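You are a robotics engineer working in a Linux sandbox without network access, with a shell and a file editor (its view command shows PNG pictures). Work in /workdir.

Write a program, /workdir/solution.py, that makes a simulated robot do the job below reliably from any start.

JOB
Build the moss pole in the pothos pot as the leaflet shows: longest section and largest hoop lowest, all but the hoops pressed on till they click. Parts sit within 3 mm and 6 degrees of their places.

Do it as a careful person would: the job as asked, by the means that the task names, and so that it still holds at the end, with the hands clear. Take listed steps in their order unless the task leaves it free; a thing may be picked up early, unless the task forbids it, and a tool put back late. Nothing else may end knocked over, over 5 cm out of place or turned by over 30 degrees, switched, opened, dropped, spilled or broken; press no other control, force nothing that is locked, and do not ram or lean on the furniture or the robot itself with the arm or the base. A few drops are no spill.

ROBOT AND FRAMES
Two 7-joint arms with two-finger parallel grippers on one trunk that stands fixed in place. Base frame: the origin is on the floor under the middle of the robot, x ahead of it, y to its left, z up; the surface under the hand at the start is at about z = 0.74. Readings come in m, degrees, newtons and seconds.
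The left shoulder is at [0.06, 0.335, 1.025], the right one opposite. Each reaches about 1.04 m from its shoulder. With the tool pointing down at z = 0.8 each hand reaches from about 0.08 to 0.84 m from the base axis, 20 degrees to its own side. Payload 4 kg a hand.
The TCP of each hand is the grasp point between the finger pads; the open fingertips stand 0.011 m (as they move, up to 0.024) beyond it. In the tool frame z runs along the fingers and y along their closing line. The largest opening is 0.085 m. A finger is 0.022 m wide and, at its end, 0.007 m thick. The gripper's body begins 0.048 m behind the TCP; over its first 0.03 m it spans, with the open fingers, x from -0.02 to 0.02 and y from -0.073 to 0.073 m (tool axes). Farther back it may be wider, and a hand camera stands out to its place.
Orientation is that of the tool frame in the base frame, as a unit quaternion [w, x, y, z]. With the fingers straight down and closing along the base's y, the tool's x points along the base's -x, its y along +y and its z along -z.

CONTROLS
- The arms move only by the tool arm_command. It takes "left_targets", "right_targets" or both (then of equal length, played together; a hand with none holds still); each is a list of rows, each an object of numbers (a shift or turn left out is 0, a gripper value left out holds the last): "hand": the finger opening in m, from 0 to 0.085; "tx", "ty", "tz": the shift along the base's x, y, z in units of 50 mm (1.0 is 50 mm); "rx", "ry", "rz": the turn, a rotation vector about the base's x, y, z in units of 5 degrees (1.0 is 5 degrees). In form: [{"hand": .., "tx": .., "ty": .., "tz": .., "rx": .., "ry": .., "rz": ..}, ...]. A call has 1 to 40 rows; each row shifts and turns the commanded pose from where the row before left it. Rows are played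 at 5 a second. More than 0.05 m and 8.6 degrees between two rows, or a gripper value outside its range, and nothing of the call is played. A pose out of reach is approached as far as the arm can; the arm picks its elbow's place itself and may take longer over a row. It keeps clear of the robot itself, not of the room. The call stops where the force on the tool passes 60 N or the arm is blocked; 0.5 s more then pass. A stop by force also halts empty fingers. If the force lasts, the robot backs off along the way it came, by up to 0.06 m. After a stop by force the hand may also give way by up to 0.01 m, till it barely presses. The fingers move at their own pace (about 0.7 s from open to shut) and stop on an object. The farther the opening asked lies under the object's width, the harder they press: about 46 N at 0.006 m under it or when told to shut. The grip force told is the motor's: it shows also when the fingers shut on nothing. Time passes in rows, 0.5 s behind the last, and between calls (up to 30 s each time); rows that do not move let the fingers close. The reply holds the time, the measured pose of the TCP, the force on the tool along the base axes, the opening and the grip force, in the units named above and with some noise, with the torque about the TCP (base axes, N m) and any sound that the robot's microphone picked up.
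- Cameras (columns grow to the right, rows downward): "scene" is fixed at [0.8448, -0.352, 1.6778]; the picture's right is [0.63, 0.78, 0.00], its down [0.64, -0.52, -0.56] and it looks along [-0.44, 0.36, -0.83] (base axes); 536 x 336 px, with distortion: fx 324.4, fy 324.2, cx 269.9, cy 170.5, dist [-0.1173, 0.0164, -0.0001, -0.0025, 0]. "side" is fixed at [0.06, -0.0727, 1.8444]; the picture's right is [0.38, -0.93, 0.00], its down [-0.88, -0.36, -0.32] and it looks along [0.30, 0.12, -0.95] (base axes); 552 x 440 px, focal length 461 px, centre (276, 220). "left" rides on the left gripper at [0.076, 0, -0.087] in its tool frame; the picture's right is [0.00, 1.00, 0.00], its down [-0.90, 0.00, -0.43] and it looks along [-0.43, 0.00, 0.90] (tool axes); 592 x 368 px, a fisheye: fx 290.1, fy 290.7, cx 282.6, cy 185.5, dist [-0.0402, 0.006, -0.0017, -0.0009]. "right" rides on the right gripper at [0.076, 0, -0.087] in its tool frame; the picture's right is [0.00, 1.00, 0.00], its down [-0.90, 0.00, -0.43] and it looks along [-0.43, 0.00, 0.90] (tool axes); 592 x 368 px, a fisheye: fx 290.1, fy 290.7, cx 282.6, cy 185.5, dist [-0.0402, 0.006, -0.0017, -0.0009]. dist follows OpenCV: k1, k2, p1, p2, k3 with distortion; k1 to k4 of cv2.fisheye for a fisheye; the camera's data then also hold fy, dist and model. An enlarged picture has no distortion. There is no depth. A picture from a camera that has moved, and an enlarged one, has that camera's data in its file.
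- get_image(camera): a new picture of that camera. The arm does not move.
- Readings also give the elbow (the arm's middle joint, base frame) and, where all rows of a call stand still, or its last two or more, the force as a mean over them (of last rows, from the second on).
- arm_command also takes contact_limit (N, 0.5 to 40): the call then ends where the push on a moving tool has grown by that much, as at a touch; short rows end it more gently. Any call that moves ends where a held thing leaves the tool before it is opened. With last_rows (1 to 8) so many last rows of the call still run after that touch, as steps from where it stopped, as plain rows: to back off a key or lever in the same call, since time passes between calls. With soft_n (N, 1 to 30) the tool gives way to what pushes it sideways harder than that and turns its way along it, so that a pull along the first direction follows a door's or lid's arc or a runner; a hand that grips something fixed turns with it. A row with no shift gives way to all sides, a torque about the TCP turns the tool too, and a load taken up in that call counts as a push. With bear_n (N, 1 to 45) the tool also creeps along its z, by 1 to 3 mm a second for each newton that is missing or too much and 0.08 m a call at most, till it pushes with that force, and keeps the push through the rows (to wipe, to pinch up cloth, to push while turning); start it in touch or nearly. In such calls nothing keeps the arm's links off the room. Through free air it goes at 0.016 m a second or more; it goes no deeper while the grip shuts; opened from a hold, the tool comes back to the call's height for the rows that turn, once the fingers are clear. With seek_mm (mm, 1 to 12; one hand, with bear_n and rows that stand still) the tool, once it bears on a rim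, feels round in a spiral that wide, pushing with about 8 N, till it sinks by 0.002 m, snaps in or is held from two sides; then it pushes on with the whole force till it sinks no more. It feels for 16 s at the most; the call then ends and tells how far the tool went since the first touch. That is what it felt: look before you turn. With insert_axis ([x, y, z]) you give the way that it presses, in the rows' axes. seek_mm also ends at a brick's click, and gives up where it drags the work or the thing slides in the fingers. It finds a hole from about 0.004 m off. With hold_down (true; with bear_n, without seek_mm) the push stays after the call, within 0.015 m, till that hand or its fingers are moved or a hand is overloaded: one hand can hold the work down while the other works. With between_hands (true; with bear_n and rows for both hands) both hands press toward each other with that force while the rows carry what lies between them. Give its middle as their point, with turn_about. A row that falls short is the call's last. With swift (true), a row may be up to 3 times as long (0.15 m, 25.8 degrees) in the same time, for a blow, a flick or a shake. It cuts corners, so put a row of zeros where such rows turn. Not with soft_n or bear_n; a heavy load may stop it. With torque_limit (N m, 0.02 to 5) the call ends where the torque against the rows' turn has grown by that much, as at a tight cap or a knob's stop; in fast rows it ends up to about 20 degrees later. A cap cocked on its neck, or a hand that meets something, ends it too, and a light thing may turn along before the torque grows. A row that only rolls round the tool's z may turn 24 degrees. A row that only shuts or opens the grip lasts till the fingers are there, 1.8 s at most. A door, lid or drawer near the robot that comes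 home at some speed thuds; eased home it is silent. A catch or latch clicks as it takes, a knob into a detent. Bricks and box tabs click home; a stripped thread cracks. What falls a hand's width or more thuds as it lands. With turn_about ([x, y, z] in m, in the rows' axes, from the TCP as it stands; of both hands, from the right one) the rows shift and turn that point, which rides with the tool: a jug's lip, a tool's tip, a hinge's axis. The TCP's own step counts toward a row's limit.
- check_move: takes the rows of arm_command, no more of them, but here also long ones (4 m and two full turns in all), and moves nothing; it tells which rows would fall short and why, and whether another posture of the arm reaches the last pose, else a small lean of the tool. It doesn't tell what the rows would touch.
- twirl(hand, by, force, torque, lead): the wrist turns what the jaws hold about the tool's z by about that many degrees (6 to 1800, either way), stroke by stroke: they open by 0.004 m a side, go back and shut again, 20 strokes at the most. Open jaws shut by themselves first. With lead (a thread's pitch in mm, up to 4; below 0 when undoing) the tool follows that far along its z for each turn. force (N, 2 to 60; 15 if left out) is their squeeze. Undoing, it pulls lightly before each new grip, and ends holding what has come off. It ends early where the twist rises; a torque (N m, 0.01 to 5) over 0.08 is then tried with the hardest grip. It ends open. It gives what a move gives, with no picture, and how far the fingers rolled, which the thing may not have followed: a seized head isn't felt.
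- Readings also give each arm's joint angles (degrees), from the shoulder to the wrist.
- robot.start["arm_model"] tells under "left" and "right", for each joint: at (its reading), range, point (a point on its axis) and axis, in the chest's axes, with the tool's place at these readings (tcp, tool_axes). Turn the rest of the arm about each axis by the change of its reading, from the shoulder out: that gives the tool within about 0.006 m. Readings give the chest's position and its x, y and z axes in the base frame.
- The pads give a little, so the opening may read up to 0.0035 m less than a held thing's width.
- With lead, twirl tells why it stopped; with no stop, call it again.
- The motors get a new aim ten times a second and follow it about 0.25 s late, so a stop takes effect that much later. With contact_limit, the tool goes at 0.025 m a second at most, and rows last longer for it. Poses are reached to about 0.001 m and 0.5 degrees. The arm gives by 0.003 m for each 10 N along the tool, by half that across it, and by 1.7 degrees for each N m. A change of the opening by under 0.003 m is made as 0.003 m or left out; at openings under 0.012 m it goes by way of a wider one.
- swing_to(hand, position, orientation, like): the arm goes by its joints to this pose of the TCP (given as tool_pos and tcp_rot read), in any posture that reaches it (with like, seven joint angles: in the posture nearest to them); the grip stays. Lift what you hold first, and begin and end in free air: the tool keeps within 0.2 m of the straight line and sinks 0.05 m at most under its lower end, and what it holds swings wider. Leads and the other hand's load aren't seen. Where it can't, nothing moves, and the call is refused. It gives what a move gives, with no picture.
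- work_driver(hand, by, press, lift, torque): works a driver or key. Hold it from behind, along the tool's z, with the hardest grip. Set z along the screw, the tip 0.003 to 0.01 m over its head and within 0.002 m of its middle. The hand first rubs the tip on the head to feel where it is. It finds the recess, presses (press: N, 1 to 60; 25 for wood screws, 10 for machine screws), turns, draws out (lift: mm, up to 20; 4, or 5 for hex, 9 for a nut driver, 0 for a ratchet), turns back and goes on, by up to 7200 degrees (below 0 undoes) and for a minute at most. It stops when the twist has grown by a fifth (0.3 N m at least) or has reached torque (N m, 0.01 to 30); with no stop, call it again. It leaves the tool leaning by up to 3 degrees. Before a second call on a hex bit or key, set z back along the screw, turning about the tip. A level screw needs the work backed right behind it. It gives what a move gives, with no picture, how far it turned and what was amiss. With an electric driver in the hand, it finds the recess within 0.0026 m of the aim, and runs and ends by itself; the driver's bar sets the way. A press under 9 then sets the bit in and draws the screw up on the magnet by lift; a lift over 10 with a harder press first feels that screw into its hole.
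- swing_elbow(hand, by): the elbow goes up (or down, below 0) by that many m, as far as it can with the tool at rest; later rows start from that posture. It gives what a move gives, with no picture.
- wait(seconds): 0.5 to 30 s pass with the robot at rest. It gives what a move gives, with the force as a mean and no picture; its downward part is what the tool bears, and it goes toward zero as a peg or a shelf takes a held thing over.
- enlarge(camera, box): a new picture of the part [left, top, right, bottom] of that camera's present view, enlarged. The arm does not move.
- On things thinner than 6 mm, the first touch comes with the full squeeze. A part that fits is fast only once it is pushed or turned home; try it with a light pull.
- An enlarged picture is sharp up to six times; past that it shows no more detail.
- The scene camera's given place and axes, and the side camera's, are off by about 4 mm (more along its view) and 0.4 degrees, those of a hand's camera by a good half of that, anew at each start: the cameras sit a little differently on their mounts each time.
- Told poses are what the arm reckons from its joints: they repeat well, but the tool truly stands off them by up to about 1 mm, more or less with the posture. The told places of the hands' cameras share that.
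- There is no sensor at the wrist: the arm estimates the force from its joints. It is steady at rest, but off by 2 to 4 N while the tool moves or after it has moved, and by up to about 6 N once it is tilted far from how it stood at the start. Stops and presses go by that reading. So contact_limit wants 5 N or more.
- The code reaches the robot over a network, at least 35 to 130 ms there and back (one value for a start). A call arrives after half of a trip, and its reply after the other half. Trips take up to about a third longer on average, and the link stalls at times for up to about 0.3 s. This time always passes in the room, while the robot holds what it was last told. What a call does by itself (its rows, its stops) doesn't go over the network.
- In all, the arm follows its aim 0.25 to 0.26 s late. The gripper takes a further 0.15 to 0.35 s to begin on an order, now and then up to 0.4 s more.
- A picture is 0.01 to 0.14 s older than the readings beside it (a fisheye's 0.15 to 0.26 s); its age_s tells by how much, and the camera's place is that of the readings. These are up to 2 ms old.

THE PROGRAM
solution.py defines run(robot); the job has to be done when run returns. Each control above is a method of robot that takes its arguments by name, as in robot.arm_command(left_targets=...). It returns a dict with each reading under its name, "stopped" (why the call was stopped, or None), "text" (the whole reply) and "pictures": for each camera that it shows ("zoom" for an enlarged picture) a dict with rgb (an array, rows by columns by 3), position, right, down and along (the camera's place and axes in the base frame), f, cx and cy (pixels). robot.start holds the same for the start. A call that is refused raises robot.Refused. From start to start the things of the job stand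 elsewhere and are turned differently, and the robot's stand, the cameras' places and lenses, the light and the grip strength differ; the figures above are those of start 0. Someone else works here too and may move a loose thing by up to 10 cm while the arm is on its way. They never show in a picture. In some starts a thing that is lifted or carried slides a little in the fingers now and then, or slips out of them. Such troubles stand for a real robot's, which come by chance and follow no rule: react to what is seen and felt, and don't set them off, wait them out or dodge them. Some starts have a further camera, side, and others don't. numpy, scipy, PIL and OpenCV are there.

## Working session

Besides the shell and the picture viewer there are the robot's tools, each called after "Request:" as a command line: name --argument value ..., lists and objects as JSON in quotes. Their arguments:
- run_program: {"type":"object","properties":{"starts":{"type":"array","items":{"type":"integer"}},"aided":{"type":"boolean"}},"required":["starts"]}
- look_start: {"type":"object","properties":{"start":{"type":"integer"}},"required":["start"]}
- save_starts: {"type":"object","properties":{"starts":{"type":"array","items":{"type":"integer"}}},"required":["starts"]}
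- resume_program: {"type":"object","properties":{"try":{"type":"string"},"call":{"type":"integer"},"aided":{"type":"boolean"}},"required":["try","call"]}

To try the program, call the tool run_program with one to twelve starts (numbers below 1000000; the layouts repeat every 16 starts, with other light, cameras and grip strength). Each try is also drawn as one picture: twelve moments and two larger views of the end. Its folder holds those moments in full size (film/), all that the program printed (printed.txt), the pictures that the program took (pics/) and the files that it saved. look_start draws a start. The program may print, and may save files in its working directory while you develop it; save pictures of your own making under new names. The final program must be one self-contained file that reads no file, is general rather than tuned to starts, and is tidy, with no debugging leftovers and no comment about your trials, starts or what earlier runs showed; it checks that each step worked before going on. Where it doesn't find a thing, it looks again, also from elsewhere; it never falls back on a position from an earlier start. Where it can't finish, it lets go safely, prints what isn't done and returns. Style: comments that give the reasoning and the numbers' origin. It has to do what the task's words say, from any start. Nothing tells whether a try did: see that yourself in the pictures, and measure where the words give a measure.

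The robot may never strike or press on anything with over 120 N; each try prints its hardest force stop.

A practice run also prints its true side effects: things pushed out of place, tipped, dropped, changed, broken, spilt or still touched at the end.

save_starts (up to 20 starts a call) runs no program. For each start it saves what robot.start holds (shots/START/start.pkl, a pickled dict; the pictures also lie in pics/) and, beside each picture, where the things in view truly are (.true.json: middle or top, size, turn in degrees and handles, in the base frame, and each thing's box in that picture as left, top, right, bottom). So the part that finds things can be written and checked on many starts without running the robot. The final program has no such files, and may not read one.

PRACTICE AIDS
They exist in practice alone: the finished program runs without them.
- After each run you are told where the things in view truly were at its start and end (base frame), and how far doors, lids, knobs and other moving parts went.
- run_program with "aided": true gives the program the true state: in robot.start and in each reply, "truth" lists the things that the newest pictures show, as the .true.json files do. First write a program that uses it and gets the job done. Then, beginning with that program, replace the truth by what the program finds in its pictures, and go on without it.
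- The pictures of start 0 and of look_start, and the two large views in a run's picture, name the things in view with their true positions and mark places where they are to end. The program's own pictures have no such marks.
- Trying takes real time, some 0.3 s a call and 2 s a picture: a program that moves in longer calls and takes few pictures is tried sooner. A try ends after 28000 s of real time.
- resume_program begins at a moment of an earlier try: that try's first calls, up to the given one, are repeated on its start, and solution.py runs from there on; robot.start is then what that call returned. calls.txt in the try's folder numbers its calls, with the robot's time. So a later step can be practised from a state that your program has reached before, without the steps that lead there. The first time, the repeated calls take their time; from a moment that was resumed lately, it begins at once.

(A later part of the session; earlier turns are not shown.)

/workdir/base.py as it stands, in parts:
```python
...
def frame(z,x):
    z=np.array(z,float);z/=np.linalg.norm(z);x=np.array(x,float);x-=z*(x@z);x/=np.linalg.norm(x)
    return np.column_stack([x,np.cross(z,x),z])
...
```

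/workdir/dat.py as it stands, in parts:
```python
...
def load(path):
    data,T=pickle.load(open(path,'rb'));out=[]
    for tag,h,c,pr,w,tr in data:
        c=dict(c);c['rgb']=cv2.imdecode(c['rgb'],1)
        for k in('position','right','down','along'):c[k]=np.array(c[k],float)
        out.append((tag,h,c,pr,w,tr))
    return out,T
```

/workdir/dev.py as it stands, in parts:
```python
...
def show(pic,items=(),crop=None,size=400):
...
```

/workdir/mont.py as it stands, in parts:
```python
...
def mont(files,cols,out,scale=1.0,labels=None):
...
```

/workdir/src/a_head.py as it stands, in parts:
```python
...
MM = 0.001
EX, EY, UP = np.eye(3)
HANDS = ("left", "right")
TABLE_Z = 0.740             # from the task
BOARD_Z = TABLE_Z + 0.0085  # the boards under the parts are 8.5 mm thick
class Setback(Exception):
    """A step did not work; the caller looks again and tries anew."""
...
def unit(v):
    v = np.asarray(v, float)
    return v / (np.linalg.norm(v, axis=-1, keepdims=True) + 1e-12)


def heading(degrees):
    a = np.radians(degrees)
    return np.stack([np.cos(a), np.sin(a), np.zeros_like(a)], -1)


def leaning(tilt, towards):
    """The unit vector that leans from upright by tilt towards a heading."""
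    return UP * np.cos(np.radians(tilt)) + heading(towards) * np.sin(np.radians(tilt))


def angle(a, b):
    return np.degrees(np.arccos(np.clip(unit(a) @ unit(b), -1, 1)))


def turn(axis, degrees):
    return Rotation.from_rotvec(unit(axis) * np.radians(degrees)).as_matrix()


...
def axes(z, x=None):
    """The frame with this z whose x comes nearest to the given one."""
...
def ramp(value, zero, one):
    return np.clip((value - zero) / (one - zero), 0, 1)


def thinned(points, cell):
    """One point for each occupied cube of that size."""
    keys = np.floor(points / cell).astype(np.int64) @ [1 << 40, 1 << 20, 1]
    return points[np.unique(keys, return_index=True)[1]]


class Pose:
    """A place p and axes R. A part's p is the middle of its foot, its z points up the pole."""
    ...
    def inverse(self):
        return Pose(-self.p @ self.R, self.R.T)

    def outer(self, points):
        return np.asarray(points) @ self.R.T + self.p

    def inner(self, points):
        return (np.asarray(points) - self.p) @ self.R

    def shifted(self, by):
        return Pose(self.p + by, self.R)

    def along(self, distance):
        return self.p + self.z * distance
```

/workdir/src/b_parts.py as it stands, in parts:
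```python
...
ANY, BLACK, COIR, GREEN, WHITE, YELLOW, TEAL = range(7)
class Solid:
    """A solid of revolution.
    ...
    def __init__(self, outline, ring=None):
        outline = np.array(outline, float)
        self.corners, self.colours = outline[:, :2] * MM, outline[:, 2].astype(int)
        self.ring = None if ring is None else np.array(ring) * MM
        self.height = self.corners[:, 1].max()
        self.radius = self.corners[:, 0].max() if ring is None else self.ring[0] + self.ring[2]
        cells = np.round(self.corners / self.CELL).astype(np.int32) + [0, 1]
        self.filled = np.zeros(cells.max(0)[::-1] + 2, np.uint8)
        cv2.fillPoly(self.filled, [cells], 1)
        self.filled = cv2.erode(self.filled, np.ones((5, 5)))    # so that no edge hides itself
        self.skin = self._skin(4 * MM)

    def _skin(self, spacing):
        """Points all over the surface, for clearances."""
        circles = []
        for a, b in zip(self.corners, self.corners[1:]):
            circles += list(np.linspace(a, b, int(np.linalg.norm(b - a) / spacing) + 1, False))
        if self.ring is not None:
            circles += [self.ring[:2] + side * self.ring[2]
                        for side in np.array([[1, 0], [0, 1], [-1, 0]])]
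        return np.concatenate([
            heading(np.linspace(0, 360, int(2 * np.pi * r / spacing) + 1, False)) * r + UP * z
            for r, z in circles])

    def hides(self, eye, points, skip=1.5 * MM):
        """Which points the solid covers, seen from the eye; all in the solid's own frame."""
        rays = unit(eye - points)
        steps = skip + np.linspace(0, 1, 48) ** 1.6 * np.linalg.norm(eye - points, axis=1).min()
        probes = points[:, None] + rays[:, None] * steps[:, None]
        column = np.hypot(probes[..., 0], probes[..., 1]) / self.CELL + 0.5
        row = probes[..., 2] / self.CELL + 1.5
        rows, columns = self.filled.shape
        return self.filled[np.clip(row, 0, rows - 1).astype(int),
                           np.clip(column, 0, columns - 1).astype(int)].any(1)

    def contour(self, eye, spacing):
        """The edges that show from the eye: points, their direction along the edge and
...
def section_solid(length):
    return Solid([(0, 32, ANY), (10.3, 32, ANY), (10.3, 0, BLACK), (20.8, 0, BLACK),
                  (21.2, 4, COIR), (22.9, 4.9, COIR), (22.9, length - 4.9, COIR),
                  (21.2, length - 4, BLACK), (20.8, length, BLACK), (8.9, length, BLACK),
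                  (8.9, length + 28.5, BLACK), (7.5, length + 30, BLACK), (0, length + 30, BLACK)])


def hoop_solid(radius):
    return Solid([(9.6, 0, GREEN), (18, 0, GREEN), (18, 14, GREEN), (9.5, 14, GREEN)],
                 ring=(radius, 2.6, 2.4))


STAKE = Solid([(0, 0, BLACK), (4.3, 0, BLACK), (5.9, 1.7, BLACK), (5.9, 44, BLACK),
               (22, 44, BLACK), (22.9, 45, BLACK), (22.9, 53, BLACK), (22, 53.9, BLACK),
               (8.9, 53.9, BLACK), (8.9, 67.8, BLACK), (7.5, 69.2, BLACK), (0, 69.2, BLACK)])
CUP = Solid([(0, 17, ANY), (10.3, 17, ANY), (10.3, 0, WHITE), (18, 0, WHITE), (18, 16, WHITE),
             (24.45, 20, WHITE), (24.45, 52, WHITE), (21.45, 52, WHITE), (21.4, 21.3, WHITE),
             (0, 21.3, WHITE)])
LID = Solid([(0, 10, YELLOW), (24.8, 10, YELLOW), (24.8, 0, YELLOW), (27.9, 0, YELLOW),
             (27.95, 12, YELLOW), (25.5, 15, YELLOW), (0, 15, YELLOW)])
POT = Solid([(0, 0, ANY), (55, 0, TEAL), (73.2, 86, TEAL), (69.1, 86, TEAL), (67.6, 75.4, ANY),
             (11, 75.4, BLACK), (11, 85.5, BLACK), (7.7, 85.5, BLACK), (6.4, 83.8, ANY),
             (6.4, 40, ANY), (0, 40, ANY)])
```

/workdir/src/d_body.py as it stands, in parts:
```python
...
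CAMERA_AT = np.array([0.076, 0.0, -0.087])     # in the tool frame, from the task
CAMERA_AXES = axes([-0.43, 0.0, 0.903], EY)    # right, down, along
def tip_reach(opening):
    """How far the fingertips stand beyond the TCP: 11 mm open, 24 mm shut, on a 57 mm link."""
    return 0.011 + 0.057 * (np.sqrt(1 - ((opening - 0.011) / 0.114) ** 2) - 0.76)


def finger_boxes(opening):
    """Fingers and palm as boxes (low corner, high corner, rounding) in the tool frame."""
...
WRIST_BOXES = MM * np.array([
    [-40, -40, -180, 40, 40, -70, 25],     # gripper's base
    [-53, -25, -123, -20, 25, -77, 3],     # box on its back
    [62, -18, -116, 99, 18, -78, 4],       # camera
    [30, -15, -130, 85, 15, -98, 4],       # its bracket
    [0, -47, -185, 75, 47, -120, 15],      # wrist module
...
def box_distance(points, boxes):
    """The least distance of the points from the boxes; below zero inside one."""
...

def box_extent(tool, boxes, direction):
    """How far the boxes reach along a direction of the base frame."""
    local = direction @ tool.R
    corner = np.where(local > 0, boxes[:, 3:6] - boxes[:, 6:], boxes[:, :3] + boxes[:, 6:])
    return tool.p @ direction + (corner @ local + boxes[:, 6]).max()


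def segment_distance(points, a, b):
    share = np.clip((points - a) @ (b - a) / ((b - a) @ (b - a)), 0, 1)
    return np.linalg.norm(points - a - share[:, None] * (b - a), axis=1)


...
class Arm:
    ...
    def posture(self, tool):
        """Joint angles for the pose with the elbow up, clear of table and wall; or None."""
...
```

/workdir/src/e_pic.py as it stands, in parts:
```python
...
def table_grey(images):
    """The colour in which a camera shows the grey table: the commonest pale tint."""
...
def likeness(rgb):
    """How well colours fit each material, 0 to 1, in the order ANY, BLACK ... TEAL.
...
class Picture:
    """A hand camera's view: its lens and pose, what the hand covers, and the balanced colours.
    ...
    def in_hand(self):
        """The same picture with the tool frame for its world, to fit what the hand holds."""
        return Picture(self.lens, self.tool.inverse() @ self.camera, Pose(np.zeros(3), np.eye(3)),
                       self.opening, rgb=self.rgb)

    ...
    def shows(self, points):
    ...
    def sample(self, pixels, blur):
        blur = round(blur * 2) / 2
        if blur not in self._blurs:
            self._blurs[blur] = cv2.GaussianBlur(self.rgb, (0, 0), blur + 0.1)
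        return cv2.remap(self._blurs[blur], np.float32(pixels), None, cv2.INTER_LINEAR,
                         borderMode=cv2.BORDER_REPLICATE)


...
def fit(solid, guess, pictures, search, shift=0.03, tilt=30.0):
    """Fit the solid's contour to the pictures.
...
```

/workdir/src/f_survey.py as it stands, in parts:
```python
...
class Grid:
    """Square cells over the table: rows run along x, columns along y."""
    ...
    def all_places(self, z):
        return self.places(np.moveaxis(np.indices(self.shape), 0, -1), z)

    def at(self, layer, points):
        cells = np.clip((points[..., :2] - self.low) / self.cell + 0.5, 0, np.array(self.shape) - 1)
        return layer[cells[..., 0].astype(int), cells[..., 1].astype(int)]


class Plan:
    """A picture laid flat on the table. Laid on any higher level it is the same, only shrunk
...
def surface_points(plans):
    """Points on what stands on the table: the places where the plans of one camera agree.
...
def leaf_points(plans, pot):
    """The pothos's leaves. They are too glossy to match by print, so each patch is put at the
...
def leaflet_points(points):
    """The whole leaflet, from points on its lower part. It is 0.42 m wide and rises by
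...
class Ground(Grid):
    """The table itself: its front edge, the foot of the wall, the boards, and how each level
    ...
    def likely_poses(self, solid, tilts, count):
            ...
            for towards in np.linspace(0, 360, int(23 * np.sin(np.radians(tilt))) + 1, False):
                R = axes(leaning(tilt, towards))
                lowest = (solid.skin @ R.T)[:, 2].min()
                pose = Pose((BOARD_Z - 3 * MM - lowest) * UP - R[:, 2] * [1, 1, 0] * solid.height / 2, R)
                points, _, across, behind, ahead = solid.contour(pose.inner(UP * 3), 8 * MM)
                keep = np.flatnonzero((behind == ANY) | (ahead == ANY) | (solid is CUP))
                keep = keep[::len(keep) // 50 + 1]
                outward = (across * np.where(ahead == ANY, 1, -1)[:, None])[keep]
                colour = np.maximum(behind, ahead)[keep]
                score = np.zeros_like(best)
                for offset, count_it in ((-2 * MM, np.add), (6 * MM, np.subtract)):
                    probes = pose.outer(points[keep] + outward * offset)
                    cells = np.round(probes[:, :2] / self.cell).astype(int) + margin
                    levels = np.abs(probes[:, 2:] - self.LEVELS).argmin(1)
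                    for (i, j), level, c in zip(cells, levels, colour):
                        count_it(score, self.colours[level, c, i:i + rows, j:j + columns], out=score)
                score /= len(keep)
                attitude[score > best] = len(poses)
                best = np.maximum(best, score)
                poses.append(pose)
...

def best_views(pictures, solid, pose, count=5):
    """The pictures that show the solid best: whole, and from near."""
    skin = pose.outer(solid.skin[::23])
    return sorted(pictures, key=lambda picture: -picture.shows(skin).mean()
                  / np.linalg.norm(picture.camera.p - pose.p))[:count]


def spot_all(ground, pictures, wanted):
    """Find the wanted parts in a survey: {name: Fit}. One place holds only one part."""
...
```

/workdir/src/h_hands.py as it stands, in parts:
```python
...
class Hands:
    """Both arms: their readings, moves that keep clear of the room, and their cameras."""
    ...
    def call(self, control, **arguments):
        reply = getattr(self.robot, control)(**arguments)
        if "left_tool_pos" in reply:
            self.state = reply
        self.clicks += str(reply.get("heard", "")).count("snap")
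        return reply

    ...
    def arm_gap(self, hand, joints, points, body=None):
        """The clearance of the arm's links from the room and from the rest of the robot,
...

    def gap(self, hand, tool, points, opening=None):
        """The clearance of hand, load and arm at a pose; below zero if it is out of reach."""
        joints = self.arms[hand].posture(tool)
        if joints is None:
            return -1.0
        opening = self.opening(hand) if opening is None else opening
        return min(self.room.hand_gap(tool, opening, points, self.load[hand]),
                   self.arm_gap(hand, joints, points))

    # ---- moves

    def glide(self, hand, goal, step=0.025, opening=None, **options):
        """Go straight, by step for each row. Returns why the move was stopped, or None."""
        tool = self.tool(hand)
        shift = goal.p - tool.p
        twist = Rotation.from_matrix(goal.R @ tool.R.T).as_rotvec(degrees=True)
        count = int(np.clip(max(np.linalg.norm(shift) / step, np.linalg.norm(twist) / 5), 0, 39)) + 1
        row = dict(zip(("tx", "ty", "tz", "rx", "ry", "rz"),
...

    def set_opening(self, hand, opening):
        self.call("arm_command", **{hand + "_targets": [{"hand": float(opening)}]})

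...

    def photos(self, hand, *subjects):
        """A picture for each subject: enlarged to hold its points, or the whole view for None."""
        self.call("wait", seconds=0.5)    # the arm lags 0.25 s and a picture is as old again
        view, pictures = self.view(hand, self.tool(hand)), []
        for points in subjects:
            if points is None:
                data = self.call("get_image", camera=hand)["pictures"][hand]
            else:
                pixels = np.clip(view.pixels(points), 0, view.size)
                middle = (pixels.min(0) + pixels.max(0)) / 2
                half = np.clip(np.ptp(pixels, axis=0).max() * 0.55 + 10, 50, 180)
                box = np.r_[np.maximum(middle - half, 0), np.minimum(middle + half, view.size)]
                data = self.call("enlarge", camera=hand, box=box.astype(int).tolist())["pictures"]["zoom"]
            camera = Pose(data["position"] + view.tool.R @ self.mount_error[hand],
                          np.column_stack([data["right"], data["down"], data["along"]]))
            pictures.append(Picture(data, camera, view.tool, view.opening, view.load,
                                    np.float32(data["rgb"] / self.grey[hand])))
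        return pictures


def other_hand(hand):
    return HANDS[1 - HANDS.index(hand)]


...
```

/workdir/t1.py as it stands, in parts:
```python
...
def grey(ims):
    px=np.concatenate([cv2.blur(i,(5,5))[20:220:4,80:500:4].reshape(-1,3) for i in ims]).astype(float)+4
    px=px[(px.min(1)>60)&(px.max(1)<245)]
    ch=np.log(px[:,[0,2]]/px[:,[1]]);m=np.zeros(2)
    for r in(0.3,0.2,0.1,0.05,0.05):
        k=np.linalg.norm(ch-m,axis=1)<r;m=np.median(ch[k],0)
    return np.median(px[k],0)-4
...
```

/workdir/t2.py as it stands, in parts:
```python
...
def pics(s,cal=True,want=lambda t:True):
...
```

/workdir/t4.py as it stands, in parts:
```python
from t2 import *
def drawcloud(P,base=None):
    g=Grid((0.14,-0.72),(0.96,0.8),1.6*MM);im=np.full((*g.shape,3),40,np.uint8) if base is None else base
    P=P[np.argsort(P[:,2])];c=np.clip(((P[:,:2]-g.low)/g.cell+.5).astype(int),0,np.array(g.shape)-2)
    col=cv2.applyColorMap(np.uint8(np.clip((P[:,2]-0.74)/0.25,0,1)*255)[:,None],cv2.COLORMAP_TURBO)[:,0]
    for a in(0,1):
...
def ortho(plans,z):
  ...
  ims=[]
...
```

View /workdir/v/a.png

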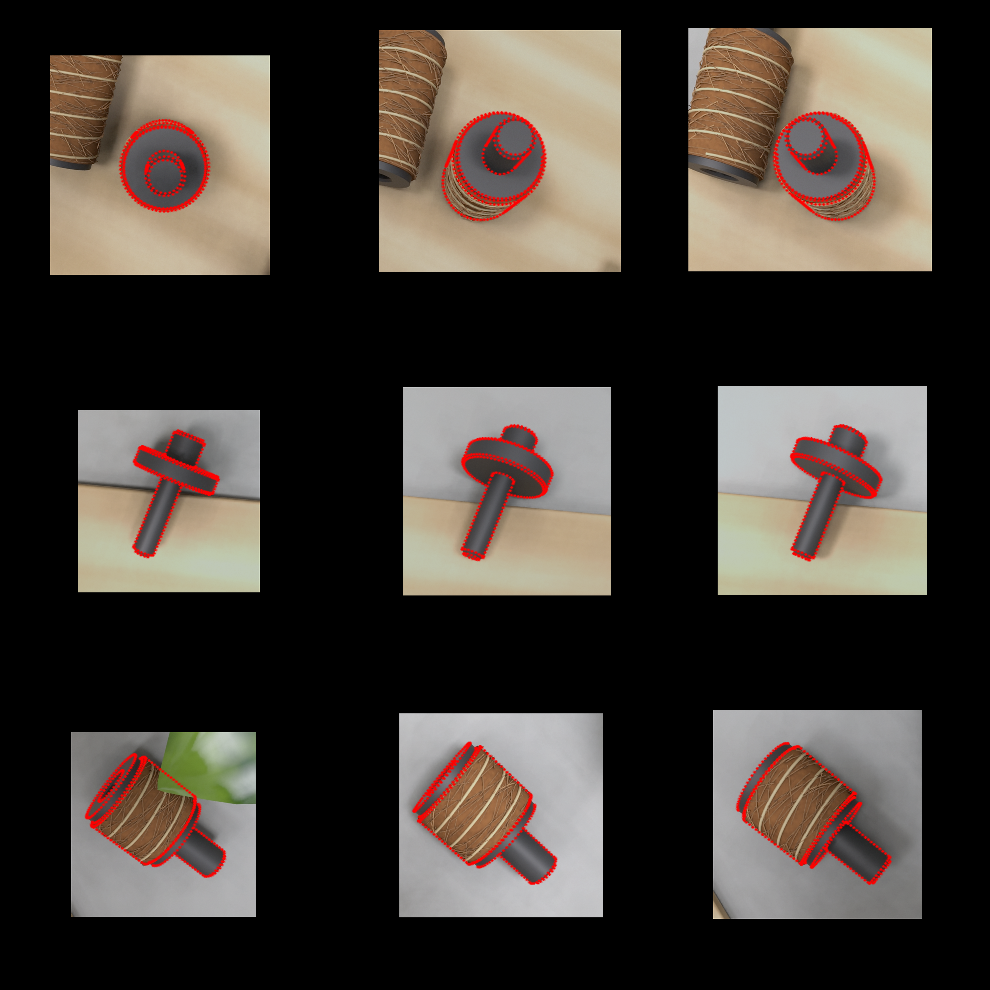

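```bash
cd /workdir; python3 - <<'E'
s=open('src/f_survey.py').read()
s=s.replace('''                colour = np.maximum(behind, ahead)[keep]
''','''                colour = np.maximum(behind, ahead)[keep]
                if tilt == 0:    # a standing section shows only its black end
                    colour[colour == COIR] = BLACK
''')
s=s.replace('''def best_views(''','''def clutter_points(plans, ground, things):
    """All that stands about besides the things of the job, filled in down to its base."""
    points = np.concatenate([surface_points(plans[hand]) for hand in HANDS])
    points = points[ground.at(ground.table, points)]
    leaflet = leaflet_points(points)
    # The things' own points come with a fringe, widest near the table where shadows lie.
    skins = cKDTree(np.concatenate([pose.outer(solid.skin) for solid, pose in things.values()]))
    points = points[skins.query(points)[0] > np.where(points[:, 2] < BOARD_Z + 0.018, 0.02, 0.009)]
    pot = things[POTHOS.name][1]
    in_plant = (np.linalg.norm((points - pot.p)[:, :2], axis=1) < 0.135) & (points[:, 2] > 0.81)
    leaves = leaf_points(plans["left"] + plans["right"], pot)
    stalks = leaves[np.linalg.norm((leaves - pot.p)[:, :2], axis=1) < 0.07]
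    found = [leaflet, leaves]
    for tops, base in ((points[~in_plant], BOARD_Z), (stalks, pot.p[2] + POT.height)):
        columns = (thinned(tops, 4 * MM)[:, None] - np.arange(0, 0.2, 8 * MM)[:, None] * UP)
        found.append(columns[columns[..., 2] > base])
    return thinned(np.concatenate(found), 4 * MM)


def best_views(''')
open('src/f_survey.py','w').write(s)

s=open('src/b_parts.py').read()
s=s.replace('''

def hoop_solid(radius):
    return Solid([(9.6, 0, GREEN), (18, 0, GREEN), (18, 14, GREEN), (9.5, 14, GREEN)],
                 ring=(radius, 2.6, 2.4))


STAKE = Solid([(0, 0, BLACK), (4.3, 0, BLACK), (5.9, 1.7, BLACK), (5.9, 44, BLACK),
               (22, 44, BLACK), (22.9, 45, BLACK), (22.9, 53, BLACK), (22, 53.9, BLACK),
               (8.9, 53.9, BLACK), (8.9, 67.8, BLACK), (7.5, 69.2, BLACK), (0, 69.2, BLACK)])
''','''

HUB = [(9.6, 0, GREEN), (18, 0, GREEN), (18, 14, GREEN), (9.5, 14, GREEN)]
HUB_ON_SPIGOT = [(0, 0, GREEN), (18, 0, GREEN), (18, 14, GREEN), (8.9, 14, BLACK),
                 (8.9, 28.5, BLACK), (7.5, 30, BLACK), (0, 30, BLACK)]
STAKE_PIN = [(0, 0, BLACK), (4.3, 0, BLACK), (5.9, 1.7, BLACK), (5.9, 44, BLACK)]
STAKE_HEAD = [(22, 44, BLACK), (22.9, 45, BLACK), (22.9, 53, BLACK), (22, 53.9, BLACK),
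              (8.9, 53.9, BLACK), (8.9, 67.8, BLACK), (7.5, 69.2, BLACK), (0, 69.2, BLACK)]
''')
open('src/b_parts.py','w').write(s)

s=open('src/d_body.py').read()
a=s.index('def box_extent');b=s.index('def segment_distance')
s=s[:a]+s[b:]
open('src/d_body.py','w').write(s)
E
cat > src/c_list.py <<'E'

# A place to hold a part: the height on it of the pads' lowest corner, its width there, and
# the leans of the tool from the part's axis that keep the fingers off the rest of it.
Grip = namedtuple("Grip", "low width leans")
UP_TO_LEVEL = (0, 15, 30, 40, 50, 60, 70, 80, 90)
PAST_LEVEL = UP_TO_LEVEL + (105, 120)

# solid, fitted: its shape when loose, and what shows of it on the pole.
# tilts: how it may lie; the first is how it rests on flat ground.
# support: the share of its outline that a right fit usually finds; wrong fits get a third.
# seat: the height on it at which the next part's foot ends.
# press: the opening at which the fingertips press it home; None for a hoop.
# short: how far above its seat it may be let go.
Part = namedtuple("Part", "name solid fitted tilts support grips seat press short", defaults=[0])


def section(name, length):
    solid = section_solid(length)
    grips = [Grip((length + 2) * MM, 0.018, UP_TO_LEVEL), Grip((length - 26) * MM, 0.045, PAST_LEVEL),
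             Grip(6 * MM, 0.045, PAST_LEVEL[6:])]
    return Part(name, solid, solid, (90, 0), 0.55, grips, length * MM, 0.0)


def hoop(name, radius):
    ring = (radius, 2.6, 2.4)
    grips = [Grip(2.5 * MM, 0.036, (0, 12, 24)), Grip(5 * MM, 0.036, (0, 12, 24))]
    return Part(name, Solid(HUB, ring), Solid(HUB_ON_SPIGOT, ring), (0, 14), 0.7, grips, 0.014, None)


POTHOS = Part("pot", POT, POT, (0,), 0.3, [], 0.0421, None)
PARTS = [    # in the leaflet's order
    # The stake's pin is 44 mm long; it slides down the last 18 mm, so the hand stays over the leaves.
    Part("stake", Solid(STAKE_PIN + STAKE_HEAD), Solid([(0, 44, BLACK)] + STAKE_HEAD), (68.5, 90, 130),
         0.6, [Grip(0.0555, 0.018, UP_TO_LEVEL), Grip(0.039, 0.045, PAST_LEVEL)], 0.0539, 0.0, 0.018),
    section("long section", 80), hoop("large hoop", 57.85),
    section("medium section", 62), hoop("medium hoop", 49.85),
    section("short section", 44), hoop("small hoop", 41.85),
    Part("cup", CUP, CUP, (0, 90), 0.7, [Grip(0.026, 0.0485, PAST_LEVEL)], 0.042, 0.038),
    Part("lid", LID, LID, (0, 15), 0.7, [Grip(3 * MM, 0.056, (0, 12, 20, 28))], 0.015, 0.0)]
E
cat > src/g_room.py <<'E'


# ---------------------------------------------------------------- what is in the way

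CORNERS = np.array(list(itertools.product((0, 3), (1, 4), (2, 5))))


class Room:
    """The table, the wall on its right, the things of the job and all else that stands about."""
    SURVEYED = 0.92    # from the robot's axis; what lies beyond counts as tall as the leaflet
    TALL = 1.02

    def __init__(self):
        self.things = {}                  # name: (solid, pose)
        self.clutter = np.zeros((0, 3))
        self.ground = None
        self.wall = (-EY, 0.46)           # till it is seen: just beyond the right shoulder's sweep

    def floor(self, points):
        """The height of table or board under the points; before the survey, that of the leaves."""
        if self.ground is None:
            return np.where(points[:, 0] < 0.8, 0.9, np.inf)
        near = np.where(self.ground.at(self.ground.near_board, points), BOARD_Z, TABLE_Z)
        return np.where(np.hypot(points[:, 0], points[:, 1]) < self.SURVEYED, near, self.TALL)

    def points(self, without=None, cell=4 * MM):
        skins = [pose.outer(solid.skin) for name, (solid, pose) in self.things.items()
                 if name != without]
        return thinned(np.concatenate([self.clutter, *skins]), cell)

    def hand_gap(self, tool, opening, points, load=None):
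        """The least clearance of the hand and its load, up to 3 cm. The pads may come 4 mm
        nearer to the table than to other things, since flat parts are taken close above it."""
        boxes = np.vstack([finger_boxes(opening), WRIST_BOXES])
        local = tool.inner(points)
        near = ((local > [-0.085, -0.105, -0.39]) & (local < [0.13, 0.105, 0.055])).all(1)
        inset = boxes[:, :6] + boxes[:, 6:] * [1, 1, 1, -1, -1, -1]
        corners = tool.outer(inset[:, CORNERS].reshape(-1, 3))
        rounding = np.repeat(boxes[:, 6], len(CORNERS))
        gaps = [0.03, box_distance(local[near], boxes),
                (corners[:, 2] - rounding - self.floor(corners) + 4 * MM * (rounding == 0)).min(),
                (self.wall[1] - corners @ self.wall[0] - rounding).min()]
        if load is not None:
            solid, grip = load
            held = tool @ grip
            skin = held.outer(solid.skin[::7])
            gaps += [solid.distance(held.inner(points)).min(initial=1),
                     (skin[:, 2] - self.floor(skin)).min(),
                     (self.wall[1] - skin @ self.wall[0]).min()]
        return min(gaps)
E
python3 - <<'E'
s=open('/workdir/src/b_parts.py').read()
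s=s.replace('''        self.filled = cv2.erode(self.filled, np.ones((5, 5)))    # so that no edge hides itself
        self.skin = self._skin(4 * MM)
''','''        self.filled = cv2.erode(self.filled, np.ones((5, 5)))    # so that no edge hides itself
        self.skin = self._skin(4 * MM)
        self.profile = cKDTree(np.column_stack([np.hypot(*self.skin.T[:2]), self.skin[:, 2]]))
''')
s=s.replace('''    def hides(self''','''    def distance(self, points):
        """How far points of the solid's own frame lie from its surface, up to 3 cm."""
        flat = np.column_stack([np.hypot(points[:, 0], points[:, 1]), points[:, 2]])
        near = (flat[:, 0] < self.radius + 0.03) & (np.abs(flat[:, 1] - self.height / 2)
                                                    < self.height / 2 + 0.03)
        distance = np.full(len(points), 0.03)
        distance[near] = np.minimum(self.profile.query(flat[near])[0], 0.03)
        return distance

    def outline(self, pose):
        """A few points that span the solid at a pose."""
        return pose.outer(self.skin[::11])

    def hides(self''')
s=s.replace('''        self.skin = self._skin(4 * MM)
        self.profile = cKDTree(np.column_stack([np.hypot(*self.skin.T[:2]), self.skin[:, 2]]))
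''','''        circles = self._circles(4 * MM)
        self.profile = cKDTree(circles)
        self.skin = np.concatenate([    # points all over the surface, 4 mm apart
            heading(np.linspace(0, 360, int(2 * np.pi * r / (4 * MM)) + 1, False)) * r + UP * z
            for r, z in circles])
''')
a=s.index('    def _skin');b=s.index('    def distance')
s=s[:a]+'''    def _circles(self, spacing):
        circles = []
        for a, b in zip(self.corners, self.corners[1:]):
            circles += list(np.linspace(a, b, int(np.linalg.norm(b - a) / spacing) + 1, False))
        if self.ring is not None:
            circles += [self.ring[:2] + side * self.ring[2]
                        for side in np.array([[1, 0], [0, 1], [-1, 0]])]
        return np.array(circles)

'''+s[b:]
s=s.replace('''    def outline(self, pose):
        """A few points that span the solid at a pose."""''','''    def span(self, pose):
        """A few points that span the solid at a pose."""''')
open('/workdir/src/b_parts.py','w').write(s)

s=open('/workdir/src/f_survey.py').read()
s=s.replace("skin = pose.outer(solid.skin[::23])","skin = solid.span(pose)")
open('/workdir/src/f_survey.py','w').write(s)

s=open('/workdir/src/e_pic.py').read()
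s+='''

def find(solid, guess, pictures, usual, scatter=1.0):
    """Fit a solid that may be well off the guess: by 10 mm and 20 degrees times scatter.
    Returns its pose, or None if nothing like it shows."""
    rng = np.random.default_rng(0)
    best = fit(solid, guess, pictures, 8 * MM, tilt=30 * scatter)
    for tries in range(40):
        if best.support > usual * (1 - tries / 100):
            break
        R = Rotation.from_rotvec(rng.normal(size=3) * 0.3 * scatter).as_matrix() @ guess.R
        middle = guess.along(solid.height / 2) + rng.normal(size=3) * 0.01 * scatter
        trial = fit(solid, Pose(middle - R[:, 2] * solid.height / 2, R), pictures, 10 * MM,
                    tilt=30 * scatter)
        best = max(best, trial, key=lambda result: result.support)
    return best.pose if best.support > 0.55 * usual else None


def along_spokes(solid, pose, pictures):
    """A hoop's pose, turned so that its x runs along its two spokes."""
    ways = np.arange(0.0, 180, 2)
    radii = np.linspace(0.022, solid.ring[0] - 6 * MM, 8)
    points = pose.outer(heading(ways)[:, None] * np.r_[radii, -radii][:, None] + UP * solid.ring[1])
    green = sum(likeness(picture.sample(picture.pixels(points), 1.5))[..., GREEN].mean(1)
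                for picture in pictures)
    green = ndimage.gaussian_filter1d(green, 1.5, mode="wrap")
    return Pose(pose.p, pose.R @ turn(UP, ways[green.argmax()]))
'''
open('/workdir/src/e_pic.py','w').write(s)

s=open('/workdir/src/h_hands.py').read()
a=s.index('    def gap(self');b=s.index('    # ---- moves')
s=s[:a]+'''    def ease(self, hand, path, points, opening, load=None, gap=0.012):
        """How easily the hand passes through these poses: 1 with the wanted gap all round
        and 20 degrees to spare at each joint, 0 or less if it touches or cannot reach."""
        arm, least, before = self.arms[hand], 1.0, None
        for tool in path:
            joints = arm.posture(tool)
            if joints is None or (before is not None and np.abs(joints - before).max() > 45):
                return 0.0
            before = joints
            least = min(least, arm.spare(joints) / 20,
                        self.room.hand_gap(tool, opening, points, load) / gap)
            if least <= 0:
                return 0.0
        return min(least, self.arm_gap(hand, before, points) / gap)

'''+s[b:]
a=s.index('    def photos(self');b=s.index('def other_hand')
s=s[:a]+'''    def photo(self, hand, subject=None):
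        """The whole view, or one enlarged to hold the subject's points."""
        self.call("wait", seconds=0.5)    # the arm lags 0.25 s and a picture is as old again
        view = self.view(hand, self.tool(hand))
        if subject is None:
            lens = self.call("get_image", camera=hand)["pictures"][hand]
        else:
            pixels = np.clip(view.pixels(subject), 0, view.size)
            middle = (pixels.min(0) + pixels.max(0)) / 2
            half = np.clip(np.ptp(pixels, axis=0).max() * 0.55 + 14, 50, 180)
            box = np.r_[np.maximum(middle - half, 0), np.minimum(middle + half, view.size)]
            lens = self.call("enlarge", camera=hand, box=box.astype(int).tolist())["pictures"]["zoom"]
        return self.develop(hand, lens, view)

    def develop(self, hand, lens, view):
        """A camera's picture, corrected for its colour cast and its seat on the mount."""
        camera = Pose(lens["position"] + view.tool.R @ self.mount_error[hand],
                      np.column_stack([lens["right"], lens["down"], lens["along"]]))
        return Picture(lens, camera, view.tool, view.opening, view.load,
                       np.float32(lens["rgb"] / self.grey[hand]))

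    def calibrate(self, hand, views, pad_views):
        """Take the camera's grey from views of the table, and its seat from the open pads."""
        self.grey[hand] = table_grey([view.lens["rgb"] for view in views])
        pads = [self.develop(hand, view.lens, view).in_hand() for view in pad_views]
        for view in pads:
            view.opening = None    # the fingers are the subject here, not in the way
        self.mount_error[hand] -= fit(OpenPads, pads[0].tool, pads, 6 * MM, 4 * MM, 0.01).pose.p

    def vantages(self, hand, R, name, solid, pose, nearest):
        """Up to three tool poses with these axes that show the solid from different sides,
        and the share of it that they show. With equal axes, the camera's errors shift all
        views alike."""
        points = self.room.points(cell=6 * MM)
        blockers = cKDTree(self.room.points(without=name))
        middle, options = pose.along(solid.height * 0.7), []
        for distance, right, up in itertools.product(
                nearest + np.array([0, 0.05, 0.11]), (-0.55, -0.28, 0, 0.28, 0.55), (-0.1, 0.15, 0.4)):
            way = unit(R @ CAMERA_AXES @ [right, -up, 1])
            eye = middle - way * distance
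            tool = Pose(eye - R @ CAMERA_AT, R)
            if self.ease(hand, [tool], points, self.opening(hand), self.load[hand], 0.03) < 0.5:
                continue
            marks = pose.outer(solid.contour(pose.inner(eye), 0.01)[0][::2])
            rays = marks[:, None] + unit(eye - marks)[:, None] * np.arange(0.012, 0.15, 5 * MM)[:, None]
            blocked = (blockers.query(rays, distance_upper_bound=4 * MM)[0] < 1).any(1)
            options.append(((self.view(hand, tool).shows(marks) & ~blocked).mean(), distance, way, tool))
        chosen = []

        def worth(option):
            apart = min([25] + [angle(option[2], other[2]) for other in chosen])
            return option[0] * apart / np.sqrt(option[1])

        while len(chosen) < min(3, len(options)):
            chosen.append(max(options, key=worth))
        return [option[3] for option in chosen], sum(option[0] for option in chosen) / 3


'''+s[b:]
s=s.replace('''    def set_opening(self''','''    def settle(self, hand, goal):
        """Go straight and make up for what the arm's friction left over."""
        for _ in range(4):
            if self.glide(hand, goal):
                raise Setback("the %s hand was stopped" % hand)
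            if np.linalg.norm(self.tool(hand).p - goal.p) < 0.25 * MM:
                return

    def set_opening(self''')
open('/workdir/src/h_hands.py','w').write(s)
E
cat > src/i_plan.py <<'E'


# ---------------------------------------------------------------- choosing grasps

PAD_HALF = 0.011     # half a finger's width
PAD_OVER = 0.012     # how far the fingertips pass the point where they cross a part's axis
SLACK = 0.014        # the fingers open by this much more than the part's width
APPROACH = 0.06      # the straight way in to a part, and out with it
HOVER = 0.035        # a part's foot waits this far above the pole's top

Pick = namedtuple("Pick", "merit hand grip hold exit")


def hold_for(grip, lean, side, roll):
    """The tool's pose in the part's frame. It leans from the axis towards the heading roll
    and closes across it; side is 1 with the camera towards the part's top, else -1."""
    z, a = -leaning(lean, roll), np.radians(lean)
    height = grip.low + PAD_OVER * abs(np.cos(a)) + PAD_HALF * np.sin(a)
    return Pose(UP * height + z * (PAD_OVER - tip_reach(grip.width)),
                axes(z, side * leaning(lean - 90, roll)))


def way(tool, direction, *distances):
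    return [tool.shifted(direction * distance) for distance in distances]


class Planner:
    """Finds ways to take one part and bring it to its seat on the pole."""

    def __init__(self, hands, part, seat, pole_top):
        self.hands, self.room, self.part, self.seat = hands, hands.room, part, seat
        self.rise = pole_top + HOVER - seat.p[2]
        self.points = self.room.points(without=part.name)
        self.settings = {}

    def _around(self, place):
        return self.points[np.linalg.norm((self.points - place)[:, :2], axis=1) < 0.36]

    def setting(self, hand, hold, width):
        """The easiest way to lower the part so held onto the pole: (ease, tool at the seat)."""
        points, best = self._around(self.seat.p), (0.0, 0.0, None)
        points = points[points[:, 2] > (self.seat @ hold).p[2] - 0.15]
        arm = self.hands.arms[hand]
        for yaw in np.arange(0, 360, 15):
            tool = Pose(self.seat.p, turn(UP, yaw)) @ hold
            ease = self.hands.ease(hand, way(tool, UP, self.part.short, self.rise + 0.02),
                                   points, width + SLACK, gap=0.015)
            if ease > 0:
                spare = arm.spare(arm.posture(tool.shifted(UP * self.part.short)))
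                best = max(best, (ease + spare / 500, ease, tool), key=lambda option: option[0])
        return best[1:]

    def _holds(self, pose):
        """All grasps worth trying on the part as it lies: (fondness, key, grip, hold)."""
        part = self.part
        for (rank, grip), side in itertools.product(enumerate(part.grips), (1, -1)):
            for lean, roll in itertools.product(grip.leans, np.arange(0, 360, 15)):
                hold = hold_for(grip, lean, side, roll)
                tool = pose @ hold
                off_spokes = abs(np.sin(np.radians(roll))) if part.solid.ring is not None else 0
                if tool.z[2] > -0.4 or abs(tool.R[2, 1]) > 0.55 or off_spokes > 0.55:
                    continue
                # Best are level jaws, and a camera that sees the part from its side.
                sight = angle(hold.outer(CAMERA_AT) - UP * grip.low, UP)
                fondness = (0.5 * ramp(sight, 10, 35) - 0.15 * rank - abs(tool.R[2, 1])
                            - 0.3 * off_spokes - lean / 300)
                yield fondness, (rank, lean, side), grip, hold

    def _exit(self, hand, tool, hold, width, points):
        """The straight way out with the part: upwards if that is clear, else slantwise.
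        What touches the part from below or beside does not count."""
        pose = tool @ hold.inverse()
        solid = self.part.solid
        touching = (solid.distance(pose.inner(points)) < 8 * MM) & (
            points[:, 2] < solid.span(pose)[:, 2].max())
        best = (0.0, None)
        for direction in (UP, -tool.z, *(leaning(45, towards) for towards in range(0, 360, 45))):
            ease = self.hands.ease(hand, way(tool, direction, 0.02, 0.04, APPROACH, APPROACH + 0.02),
                                   points[~touching], width, (solid, hold.inverse()), 8 * MM)
            best = max(best, (ease, direction), key=lambda option: option[0])
            if ease > 0.5:
                break
        return best

    def pick(self, pose, onto_pole=True, enough=np.inf):
        """The best grasp on the part at a pose, if need be one that also sets it on; or None."""
        points, best = self._around(pose.p), None
        holds = [(fondness + 0.05 * self.hands.rng.random(), *rest) for fondness, *rest in self._holds(pose)]
        for fondness, key, grip, hold in sorted(holds, key=lambda option: -option[0]):
            if best and (best.merit > enough or best.merit > fondness):
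                break
            tool = pose @ hold
            for hand in HANDS:
                if onto_pole and self.settings.get((hand, key), 1) < 0.3:
                    continue
                eases = [self.hands.ease(hand, way(tool, -tool.z, 0, 0.02, 0.04, APPROACH), points,
                                         grip.width + SLACK, gap=0.01)]
                if eases[0] < 0.25:
                    continue
                if onto_pole:
                    if (hand, key) not in self.settings:
                        self.settings[hand, key] = self.setting(hand, hold, grip.width)[0]
                    eases.append(self.settings[hand, key])
                if eases[-1] < 0.3 and onto_pole or best and fondness + np.log(eases).sum() < best.merit:
                    continue
                ease, direction = self._exit(hand, tool, hold, grip.width, points)
                shut = self.hands.ease(hand, [tool], points, grip.width, gap=6 * MM)
                if min(ease, shut) < 0.25:
                    continue
                merit = fondness + np.log(eases + [ease, shut]).sum()
                if not best or merit > best.merit:
                    best = Pick(merit, hand, grip, hold, direction)
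        return best

    def parking(self, hand, hold, width):
        """The tool pose that lays the part so held on flat, free ground, turned so that it
        can be taken from there onto the pole; or None."""
        ground, solid, rng = self.room.ground, self.part.solid, self.hands.rng
        resting = [Pose(np.zeros(3), axes(leaning(self.part.tilts[0], 0)) @ turn(UP, roll))
                   for roll in range(0, 360, 5)]
        resting = min(resting, key=lambda pose: (pose @ hold).z[2])
        skin = resting.outer(solid.skin)
        resting = resting.shifted(-np.r_[resting.along(solid.height / 2)[:2], skin[:, 2].min()])
        size = np.linalg.norm(resting.outer(solid.skin)[:, :2], axis=1).max()

        places = ground.all_places(0.0)[::6, ::6].reshape(-1, 3)
        places[:, 2] = self.room.floor(places)
        free = cKDTree(self.points[:, :2]).query(places[:, :2])[0] - size
        # Well back from the table's edge, since a round part may roll.
        fit_to_use = ((ground.at(ground.to_edge, places) > size * 0.8) & (free > 0.015)
                      & (places @ ground.front[0] > ground.front[1] + size + 0.04)
                      & (places[:, 2] <= BOARD_Z))
        rank = (np.minimum(free, 0.07) - 0.15 * np.linalg.norm(places - self.seat.p, axis=1)
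                + 0.01 * rng.random(len(places)))
        best, tried = (-np.inf, None), 0
        for place in places[fit_to_use][np.argsort(-rank[fit_to_use])][::3]:
            for yaw in rng.permutation(np.arange(0, 360, 30))[:6]:
                pose = Pose(place, turn(UP, yaw)) @ resting
                tool = pose @ hold
                path = way(tool, -tool.z, APPROACH, 0.03, 0) + way(tool, UP, 0.03, APPROACH)
                if self.hands.ease(hand, path, self._around(place), width + SLACK, gap=0.01) < 0.5:
                    continue
                onward = self.pick(pose, enough=-0.3)
                best = max(best, (onward.merit if onward else -9, tool), key=lambda option: option[0])
                tried += 1
                if best[0] > -0.3 or tried > 60 or (tried > 20 and best[0] > -1.5):
                    return best[1]
        return best[1]


def pressings(hands, part, pose):
    """Tool poses that put the fingertips on the part's top, as (hand, pose), the best first.
    A leaning tool presses with the lower edge of its tips."""
    opening, options = part.press or 0.0, []
    points = hands.room.points(without=part.name)
    points = points[points[:, 2] > pose.p[2] - 0.05]
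    for hand, lean, yaw in itertools.product(HANDS, (0, 10, -10, 18, -18, 26, -26), range(0, 360, 30)):
        R = axes(-leaning(lean, yaw), leaning(lean + 90, yaw))
        edge = [np.sign(lean) * (PAD_HALF - MM), 0, tip_reach(opening)]
        tool = Pose(pose.along(part.fitted.height) - R @ edge, R)
        ease = hands.ease(hand, way(tool, UP, -5 * MM, 0.05), points, opening)
        if ease > 0.25:
            effort = np.abs(hands.arms[hand].posture(tool) - hands.joints(hand)).max()
            options.append((ease - abs(lean) / 60 - effort / 1000, hand, tool))
    return [option[1:] for option in sorted(options, key=lambda option: -option[0])]
E
cat > t7.py <<'E'
# offline: survey -> room -> plans for every part
from t2 import *
import functools
TN={'pot':'potted pothos','stake':'black stake','long section':'long coir section','medium section':'medium coir section','short section':'short coir section','cup':'white drip cup','lid':'yellow lid'}
def room_for(s):
    f=f'v/room{s}.pkl'
    if os.path.exists(f): return pickle.load(open(f,'rb'))
    P,T,F=pics(s,want=lambda t:t=='survey')
    PL={h:[Plan(p) for t,hh,p in P if hh==h] for h in HANDS};G=Ground(PL['left']+PL['right'])
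    found=spot_all(G,[p for t,h,p in P],[POTHOS]+PARTS);G.colours=None
    P2=pics(s,want=lambda t:t!='survey')[0];poses={}
    for part in [POTHOS]+PARTS:
        V=[p for t,h,p in P2 if t==TN.get(part.name,part.name)];pose=found[part.name].pose
        if V:
            q=find(part.solid,pose,V,part.support,0.02 if part is POTHOS else 1)
            if q is None: print('lost',part.name)
            else: pose=q
            if part.solid.ring is not None: pose=along_spokes(part.solid,pose,V)
        e=np.linalg.norm(pose.along(part.solid.height/2)-T[TN.get(part.name,part.name)]['centre'])
        if e>0.003 and part is not POTHOS:print(s,part.name,'off',e)
        poses[part.name]=(pose.p,pose.R)
    things={p.name:(p.solid,found[p.name].pose) for p in [POTHOS]+PARTS}
    r=(G.__dict__,poses,clutter_points(PL,G,things));pickle.dump(r,open(f,'wb'));return r
class Rb: pass
def setup(s):
    g,poses,cl=room_for(s);room=Room();room.ground=Ground.__new__(Ground);room.ground.__dict__=g;room.wall=room.ground.wall;room.clutter=cl
    room.things={p.name:(p.solid,Pose(*poses[p.name])) for p in [POTHOS]+PARTS}
    rb=Rb();rb.start=pickle.load(open(f'shots/{s}/start.pkl','rb'));return room,Hands(rb,room)
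def desc(k,pose):
    if not k:return None
    t=pose@k.hold
    return f"{k.hand[0]} m{k.merit:.1f} w{k.grip.width*1e3:.0f} th{angle(-k.hold.z,UP):.0f}{'^' if k.hold.R[2,0]>0 else 'v'} tilt{angle(-t.z,UP):.0f}"+('' if k.exit[2]>0.999 else ' slant')
if __name__=='__main__':
  for s in map(int,sys.argv[1:]):
    room,H=setup(s);below=POTHOS;o=[];t0=time.time()
    for part in PARTS:
        sol,bp=room.things[below.name];seat=Pose(bp.along(below.seat),np.eye(3));pose=room.things[part.name][1]
        pl=Planner(H,part,seat,bp.p[2]+sol.height);k=pl.pick(pose);d=desc(k,pose)
        if not k:
            k=pl.pick(pose,False);d='STAGE '+str(desc(k,pose))
            if k:
                t=pl.parking(k.hand,k.hold,k.grip.width)
                if t is None:d+=' NOPARK'
                else:q=t@k.hold.inverse();d+=' -> '+str(desc(pl.pick(q),q))
        room.things[part.name]=(part.fitted,seat);below=part
        pr=pressings(H,part,seat)
        if not pr:d+=' NOPRESS'
        o.append(part.name[:3]+' '+d)
    print(s,'%.0fs'%(time.time()-t0),' | '.join(o),flush=True)
E
sed -i "s/^SOL=.*/SOL={'black stake':PARTS[0].solid,'long coir section':PARTS[1].solid,'medium coir section':PARTS[3].solid,'short coir section':PARTS[5].solid,'large hoop':PARTS[2].solid,'medium hoop':PARTS[4].solid,'small hoop':PARTS[6].solid,'white drip cup':CUP,'yellow lid':LID,'potted pothos':POT};STAKE=PARTS[0].solid/" t2.py
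export OMP_NUM_THREADS=1; (timeout 560 python3 t7.py 0 1 2 3 4 5 6 > /tmp/a.txt 2>&1 & timeout 560 python3 t7.py 15 8 9 10 11 12 13 > /tmp/b.txt 2>&1; wait); cat /tmp/a.txt /tmp/b.txt
```

```text
0 37s sta STAGE None | lon STAGE None | lar r m-1.3 w36 th0v tilt0 NOPRESS | med l m0.3 w18 th60v tilt30 | med r m0.0 w36 th12v tilt12 NOPRESS | sho l m-2.4 w45 th80v tilt18 slant | sma l m-0.2 w36 th0^ tilt0 NOPRESS | cup STAGE None | lid STAGE None
1 38s sta STAGE r m-0.7 w45 th105v tilt15 -> l m0.3 w18 th60v tilt9 | lon l m-1.0 w45 th90v tilt1 | lar STAGE None NOPRESS | med STAGE None | med r m-0.3 w36 th12v tilt12 NOPRESS | sho l m-1.1 w18 th70^ tilt25 | sma l m-0.2 w36 th12v tilt12 NOPRESS | cup STAGE None | lid r m-0.1 w56 th28v tilt11
2 21s sta STAGE l m0.2 w18 th90^ tilt2 -> l m0.3 w18 th50v tilt19 | lon STAGE None | lar r m0.0 w36 th12v tilt12 NOPRESS | med l m0.1 w45 th80v tilt10 | med r m-0.3 w36 th12v tilt12 NOPRESS | sho l m-0.4 w18 th80^ tilt10 | sma r m-0.2 w36 th12v tilt12 NOPRESS | cup r m0.4 w48 th30v tilt30 | lid r m0.2 w56 th12v tilt11
3 medium hoop off 0.00340829229374298
3 lid off 0.0031876542097729944
3 29s sta STAGE None | lon l m0.2 w45 th40v tilt39 | lar r m-0.3 w36 th12v tilt12 NOPRESS | med l m-0.4 w45 th70^ tilt20 | med r m-0.2 w36 th12v tilt11 NOPRESS | sho l m-2.4 w45 th90v tilt15 | sma STAGE None NOPRESS | cup r m-1.4 w48 th15v tilt15 slant | lid r m0.1 w56 th12v tilt13
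4 medium hoop off 0.0038820797038387526
4 lid off 0.005228697694797593
4 20s sta STAGE None | lon STAGE None | lar STAGE None NOPRESS | med STAGE None | med r m-0.4 w36 th24v tilt24 NOPRESS | sho l m0.2 w18 th80^ tilt10 | sma r m-0.5 w36 th24v tilt24 NOPRESS | cup STAGE None | lid r m-0.2 w56 th28v tilt12
5 22s sta l m-0.1 w18 th60v tilt27 | lon STAGE None | lar r m-1.3 w36 th0^ tilt0 NOPRESS | med l m-0.7 w45 th80^ tilt10 | med r m-0.3 w36 th12v tilt12 NOPRESS | sho l m-0.4 w18 th90v tilt0 | sma r m-0.1 w36 th12v tilt12 NOPRESS | cup r m-0.5 w48 th30v tilt30 | lid r m0.1 w56 th20v tilt19
6 26s sta STAGE None | lon STAGE None | lar l m-2.7 w36 th12^ tilt12 NOPRESS | med l m0.1 w45 th90v tilt0 | med r m-0.4 w36 th12v tilt12 NOPRESS | sho l m0.2 w18 th90^ tilt0 | sma l m-0.0 w36 th0v tilt0 NOPRESS | cup STAGE None | lid l m0.1 w56 th28v tilt28 slant
15 35s sta STAGE None | lon l m0.2 w18 th80^ tilt10 | lar l m-2.7 w36 th24^ tilt24 NOPRESS | med l m0.5 w18 th15v tilt15 | med r m-0.7 w36 th24v tilt24 NOPRESS | sho l m-2.1 w45 th105^ tilt33 | sma l m-0.0 w36 th12v tilt12 NOPRESS | cup STAGE None | lid r m-0.5 w56 th28v tilt12
8 medium hoop off 0.00394993942267844
8 lid off 0.0034517022654049646
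8 44s sta STAGE l m-3.2 w18 th70v tilt20 slant -> r m-0.1 w18 th80v tilt12 | lon l m0.3 w18 th80^ tilt10 | lar r m-0.9 w36 th12v tilt12 NOPRESS | med l m0.2 w18 th90v tilt0 | med r m-0.3 w36 th12v tilt12 NOPRESS | sho STAGE None | sma r m-0.4 w36 th24v tilt24 NOPRESS | cup STAGE None | lid r m0.0 w56 th12v tilt12
9 59s sta STAGE l m-0.1 w45 th90^ tilt0 -> l m0.4 w18 th50v tilt19 | lon STAGE l m-1.7 w45 th105^ tilt15 -> l m0.3 w18 th60v tilt30 | lar r m-1.0 w36 th12v tilt12 slant NOPRESS | med l m0.3 w18 th80v tilt9 | med r m-0.8 w36 th24v tilt24 NOPRESS | sho l m0.0 w18 th30v tilt60 | sma l m-0.2 w36 th12v tilt12 NOPRESS | cup STAGE None | lid l m0.1 w56 th20v tilt20
10 18s sta STAGE None | lon l m0.1 w45 th70v tilt21 | lar r m-1.4 w36 th24v tilt24 NOPRESS | med l m0.4 w18 th30v tilt59 | med r m-0.2 w36 th12v tilt12 NOPRESS | sho l m-0.6 w45 th60v tilt13 | sma l m-0.6 w36 th24v tilt21 NOPRESS | cup r m0.4 w48 th30v tilt30 | lid r m0.1 w56 th20v tilt20
11 45s sta STAGE l m-0.0 w45 th105v tilt37 slant -> r m0.0 w18 th70v tilt14 | lon STAGE l m-0.0 w45 th70v tilt21 -> l m0.2 w45 th60v tilt30 | lar STAGE None NOPRESS | med l m0.4 w18 th40v tilt50 slant | med r m-0.3 w36 th0v tilt1 slant NOPRESS | sho l m-2.5 w45 th80^ tilt18 slant | sma r m-1.9 w36 th12v tilt13 slant NOPRESS | cup r m-0.9 w48 th30v tilt30 slant | lid r m-0.0 w56 th12v tilt11
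12 20s sta l m-1.2 w18 th40v tilt52 | lon l m-1.1 w18 th80^ tilt18 slant | lar r m-0.3 w36 th0v tilt0 NOPRESS | med r m-1.8 w45 th60v tilt33 | med r m-0.2 w36 th12v tilt12 NOPRESS | sho STAGE None | sma r m-0.0 w36 th12v tilt12 NOPRESS | cup r m0.5 w48 th15v tilt15 | lid r m-0.0 w56 th12v tilt3
13 44s sta STAGE r m0.2 w18 th70v tilt12 -> l m0.1 w18 th60v tilt16 | lon STAGE None | lar r m-0.9 w36 th12v tilt12 NOPRESS | med STAGE None | med r m-0.9 w36 th12v tilt12 NOPRESS | sho l m0.1 w18 th80^ tilt11 | sma l m-0.3 w36 th0^ tilt0 NOPRESS | cup STAGE None | lid r m-0.1 w56 th28v tilt21
```

```bash
cd /workdir; cat > t8.py <<'E'
from t7 import *
from t4 import drawcloud
ims=[]
for s in map(int,sys.argv[1:]):
    room,H=setup(s);g=Grid((0.14,-0.72),(0.96,0.8),1.6*MM);im=np.full((*g.shape,3),40,np.uint8)
    for so,po in room.things.values():
        c=((po.outer(so.skin)[:,:2]-g.low)/g.cell+.5).astype(int);im[c[:,0],c[:,1]]=200
    ims.append(drawcloud(room.clutter,im)[60:])
mont(ims,2,'v/a.png')
E
python3 t8.py 0 1 4 6
```

```text
(no output)
```

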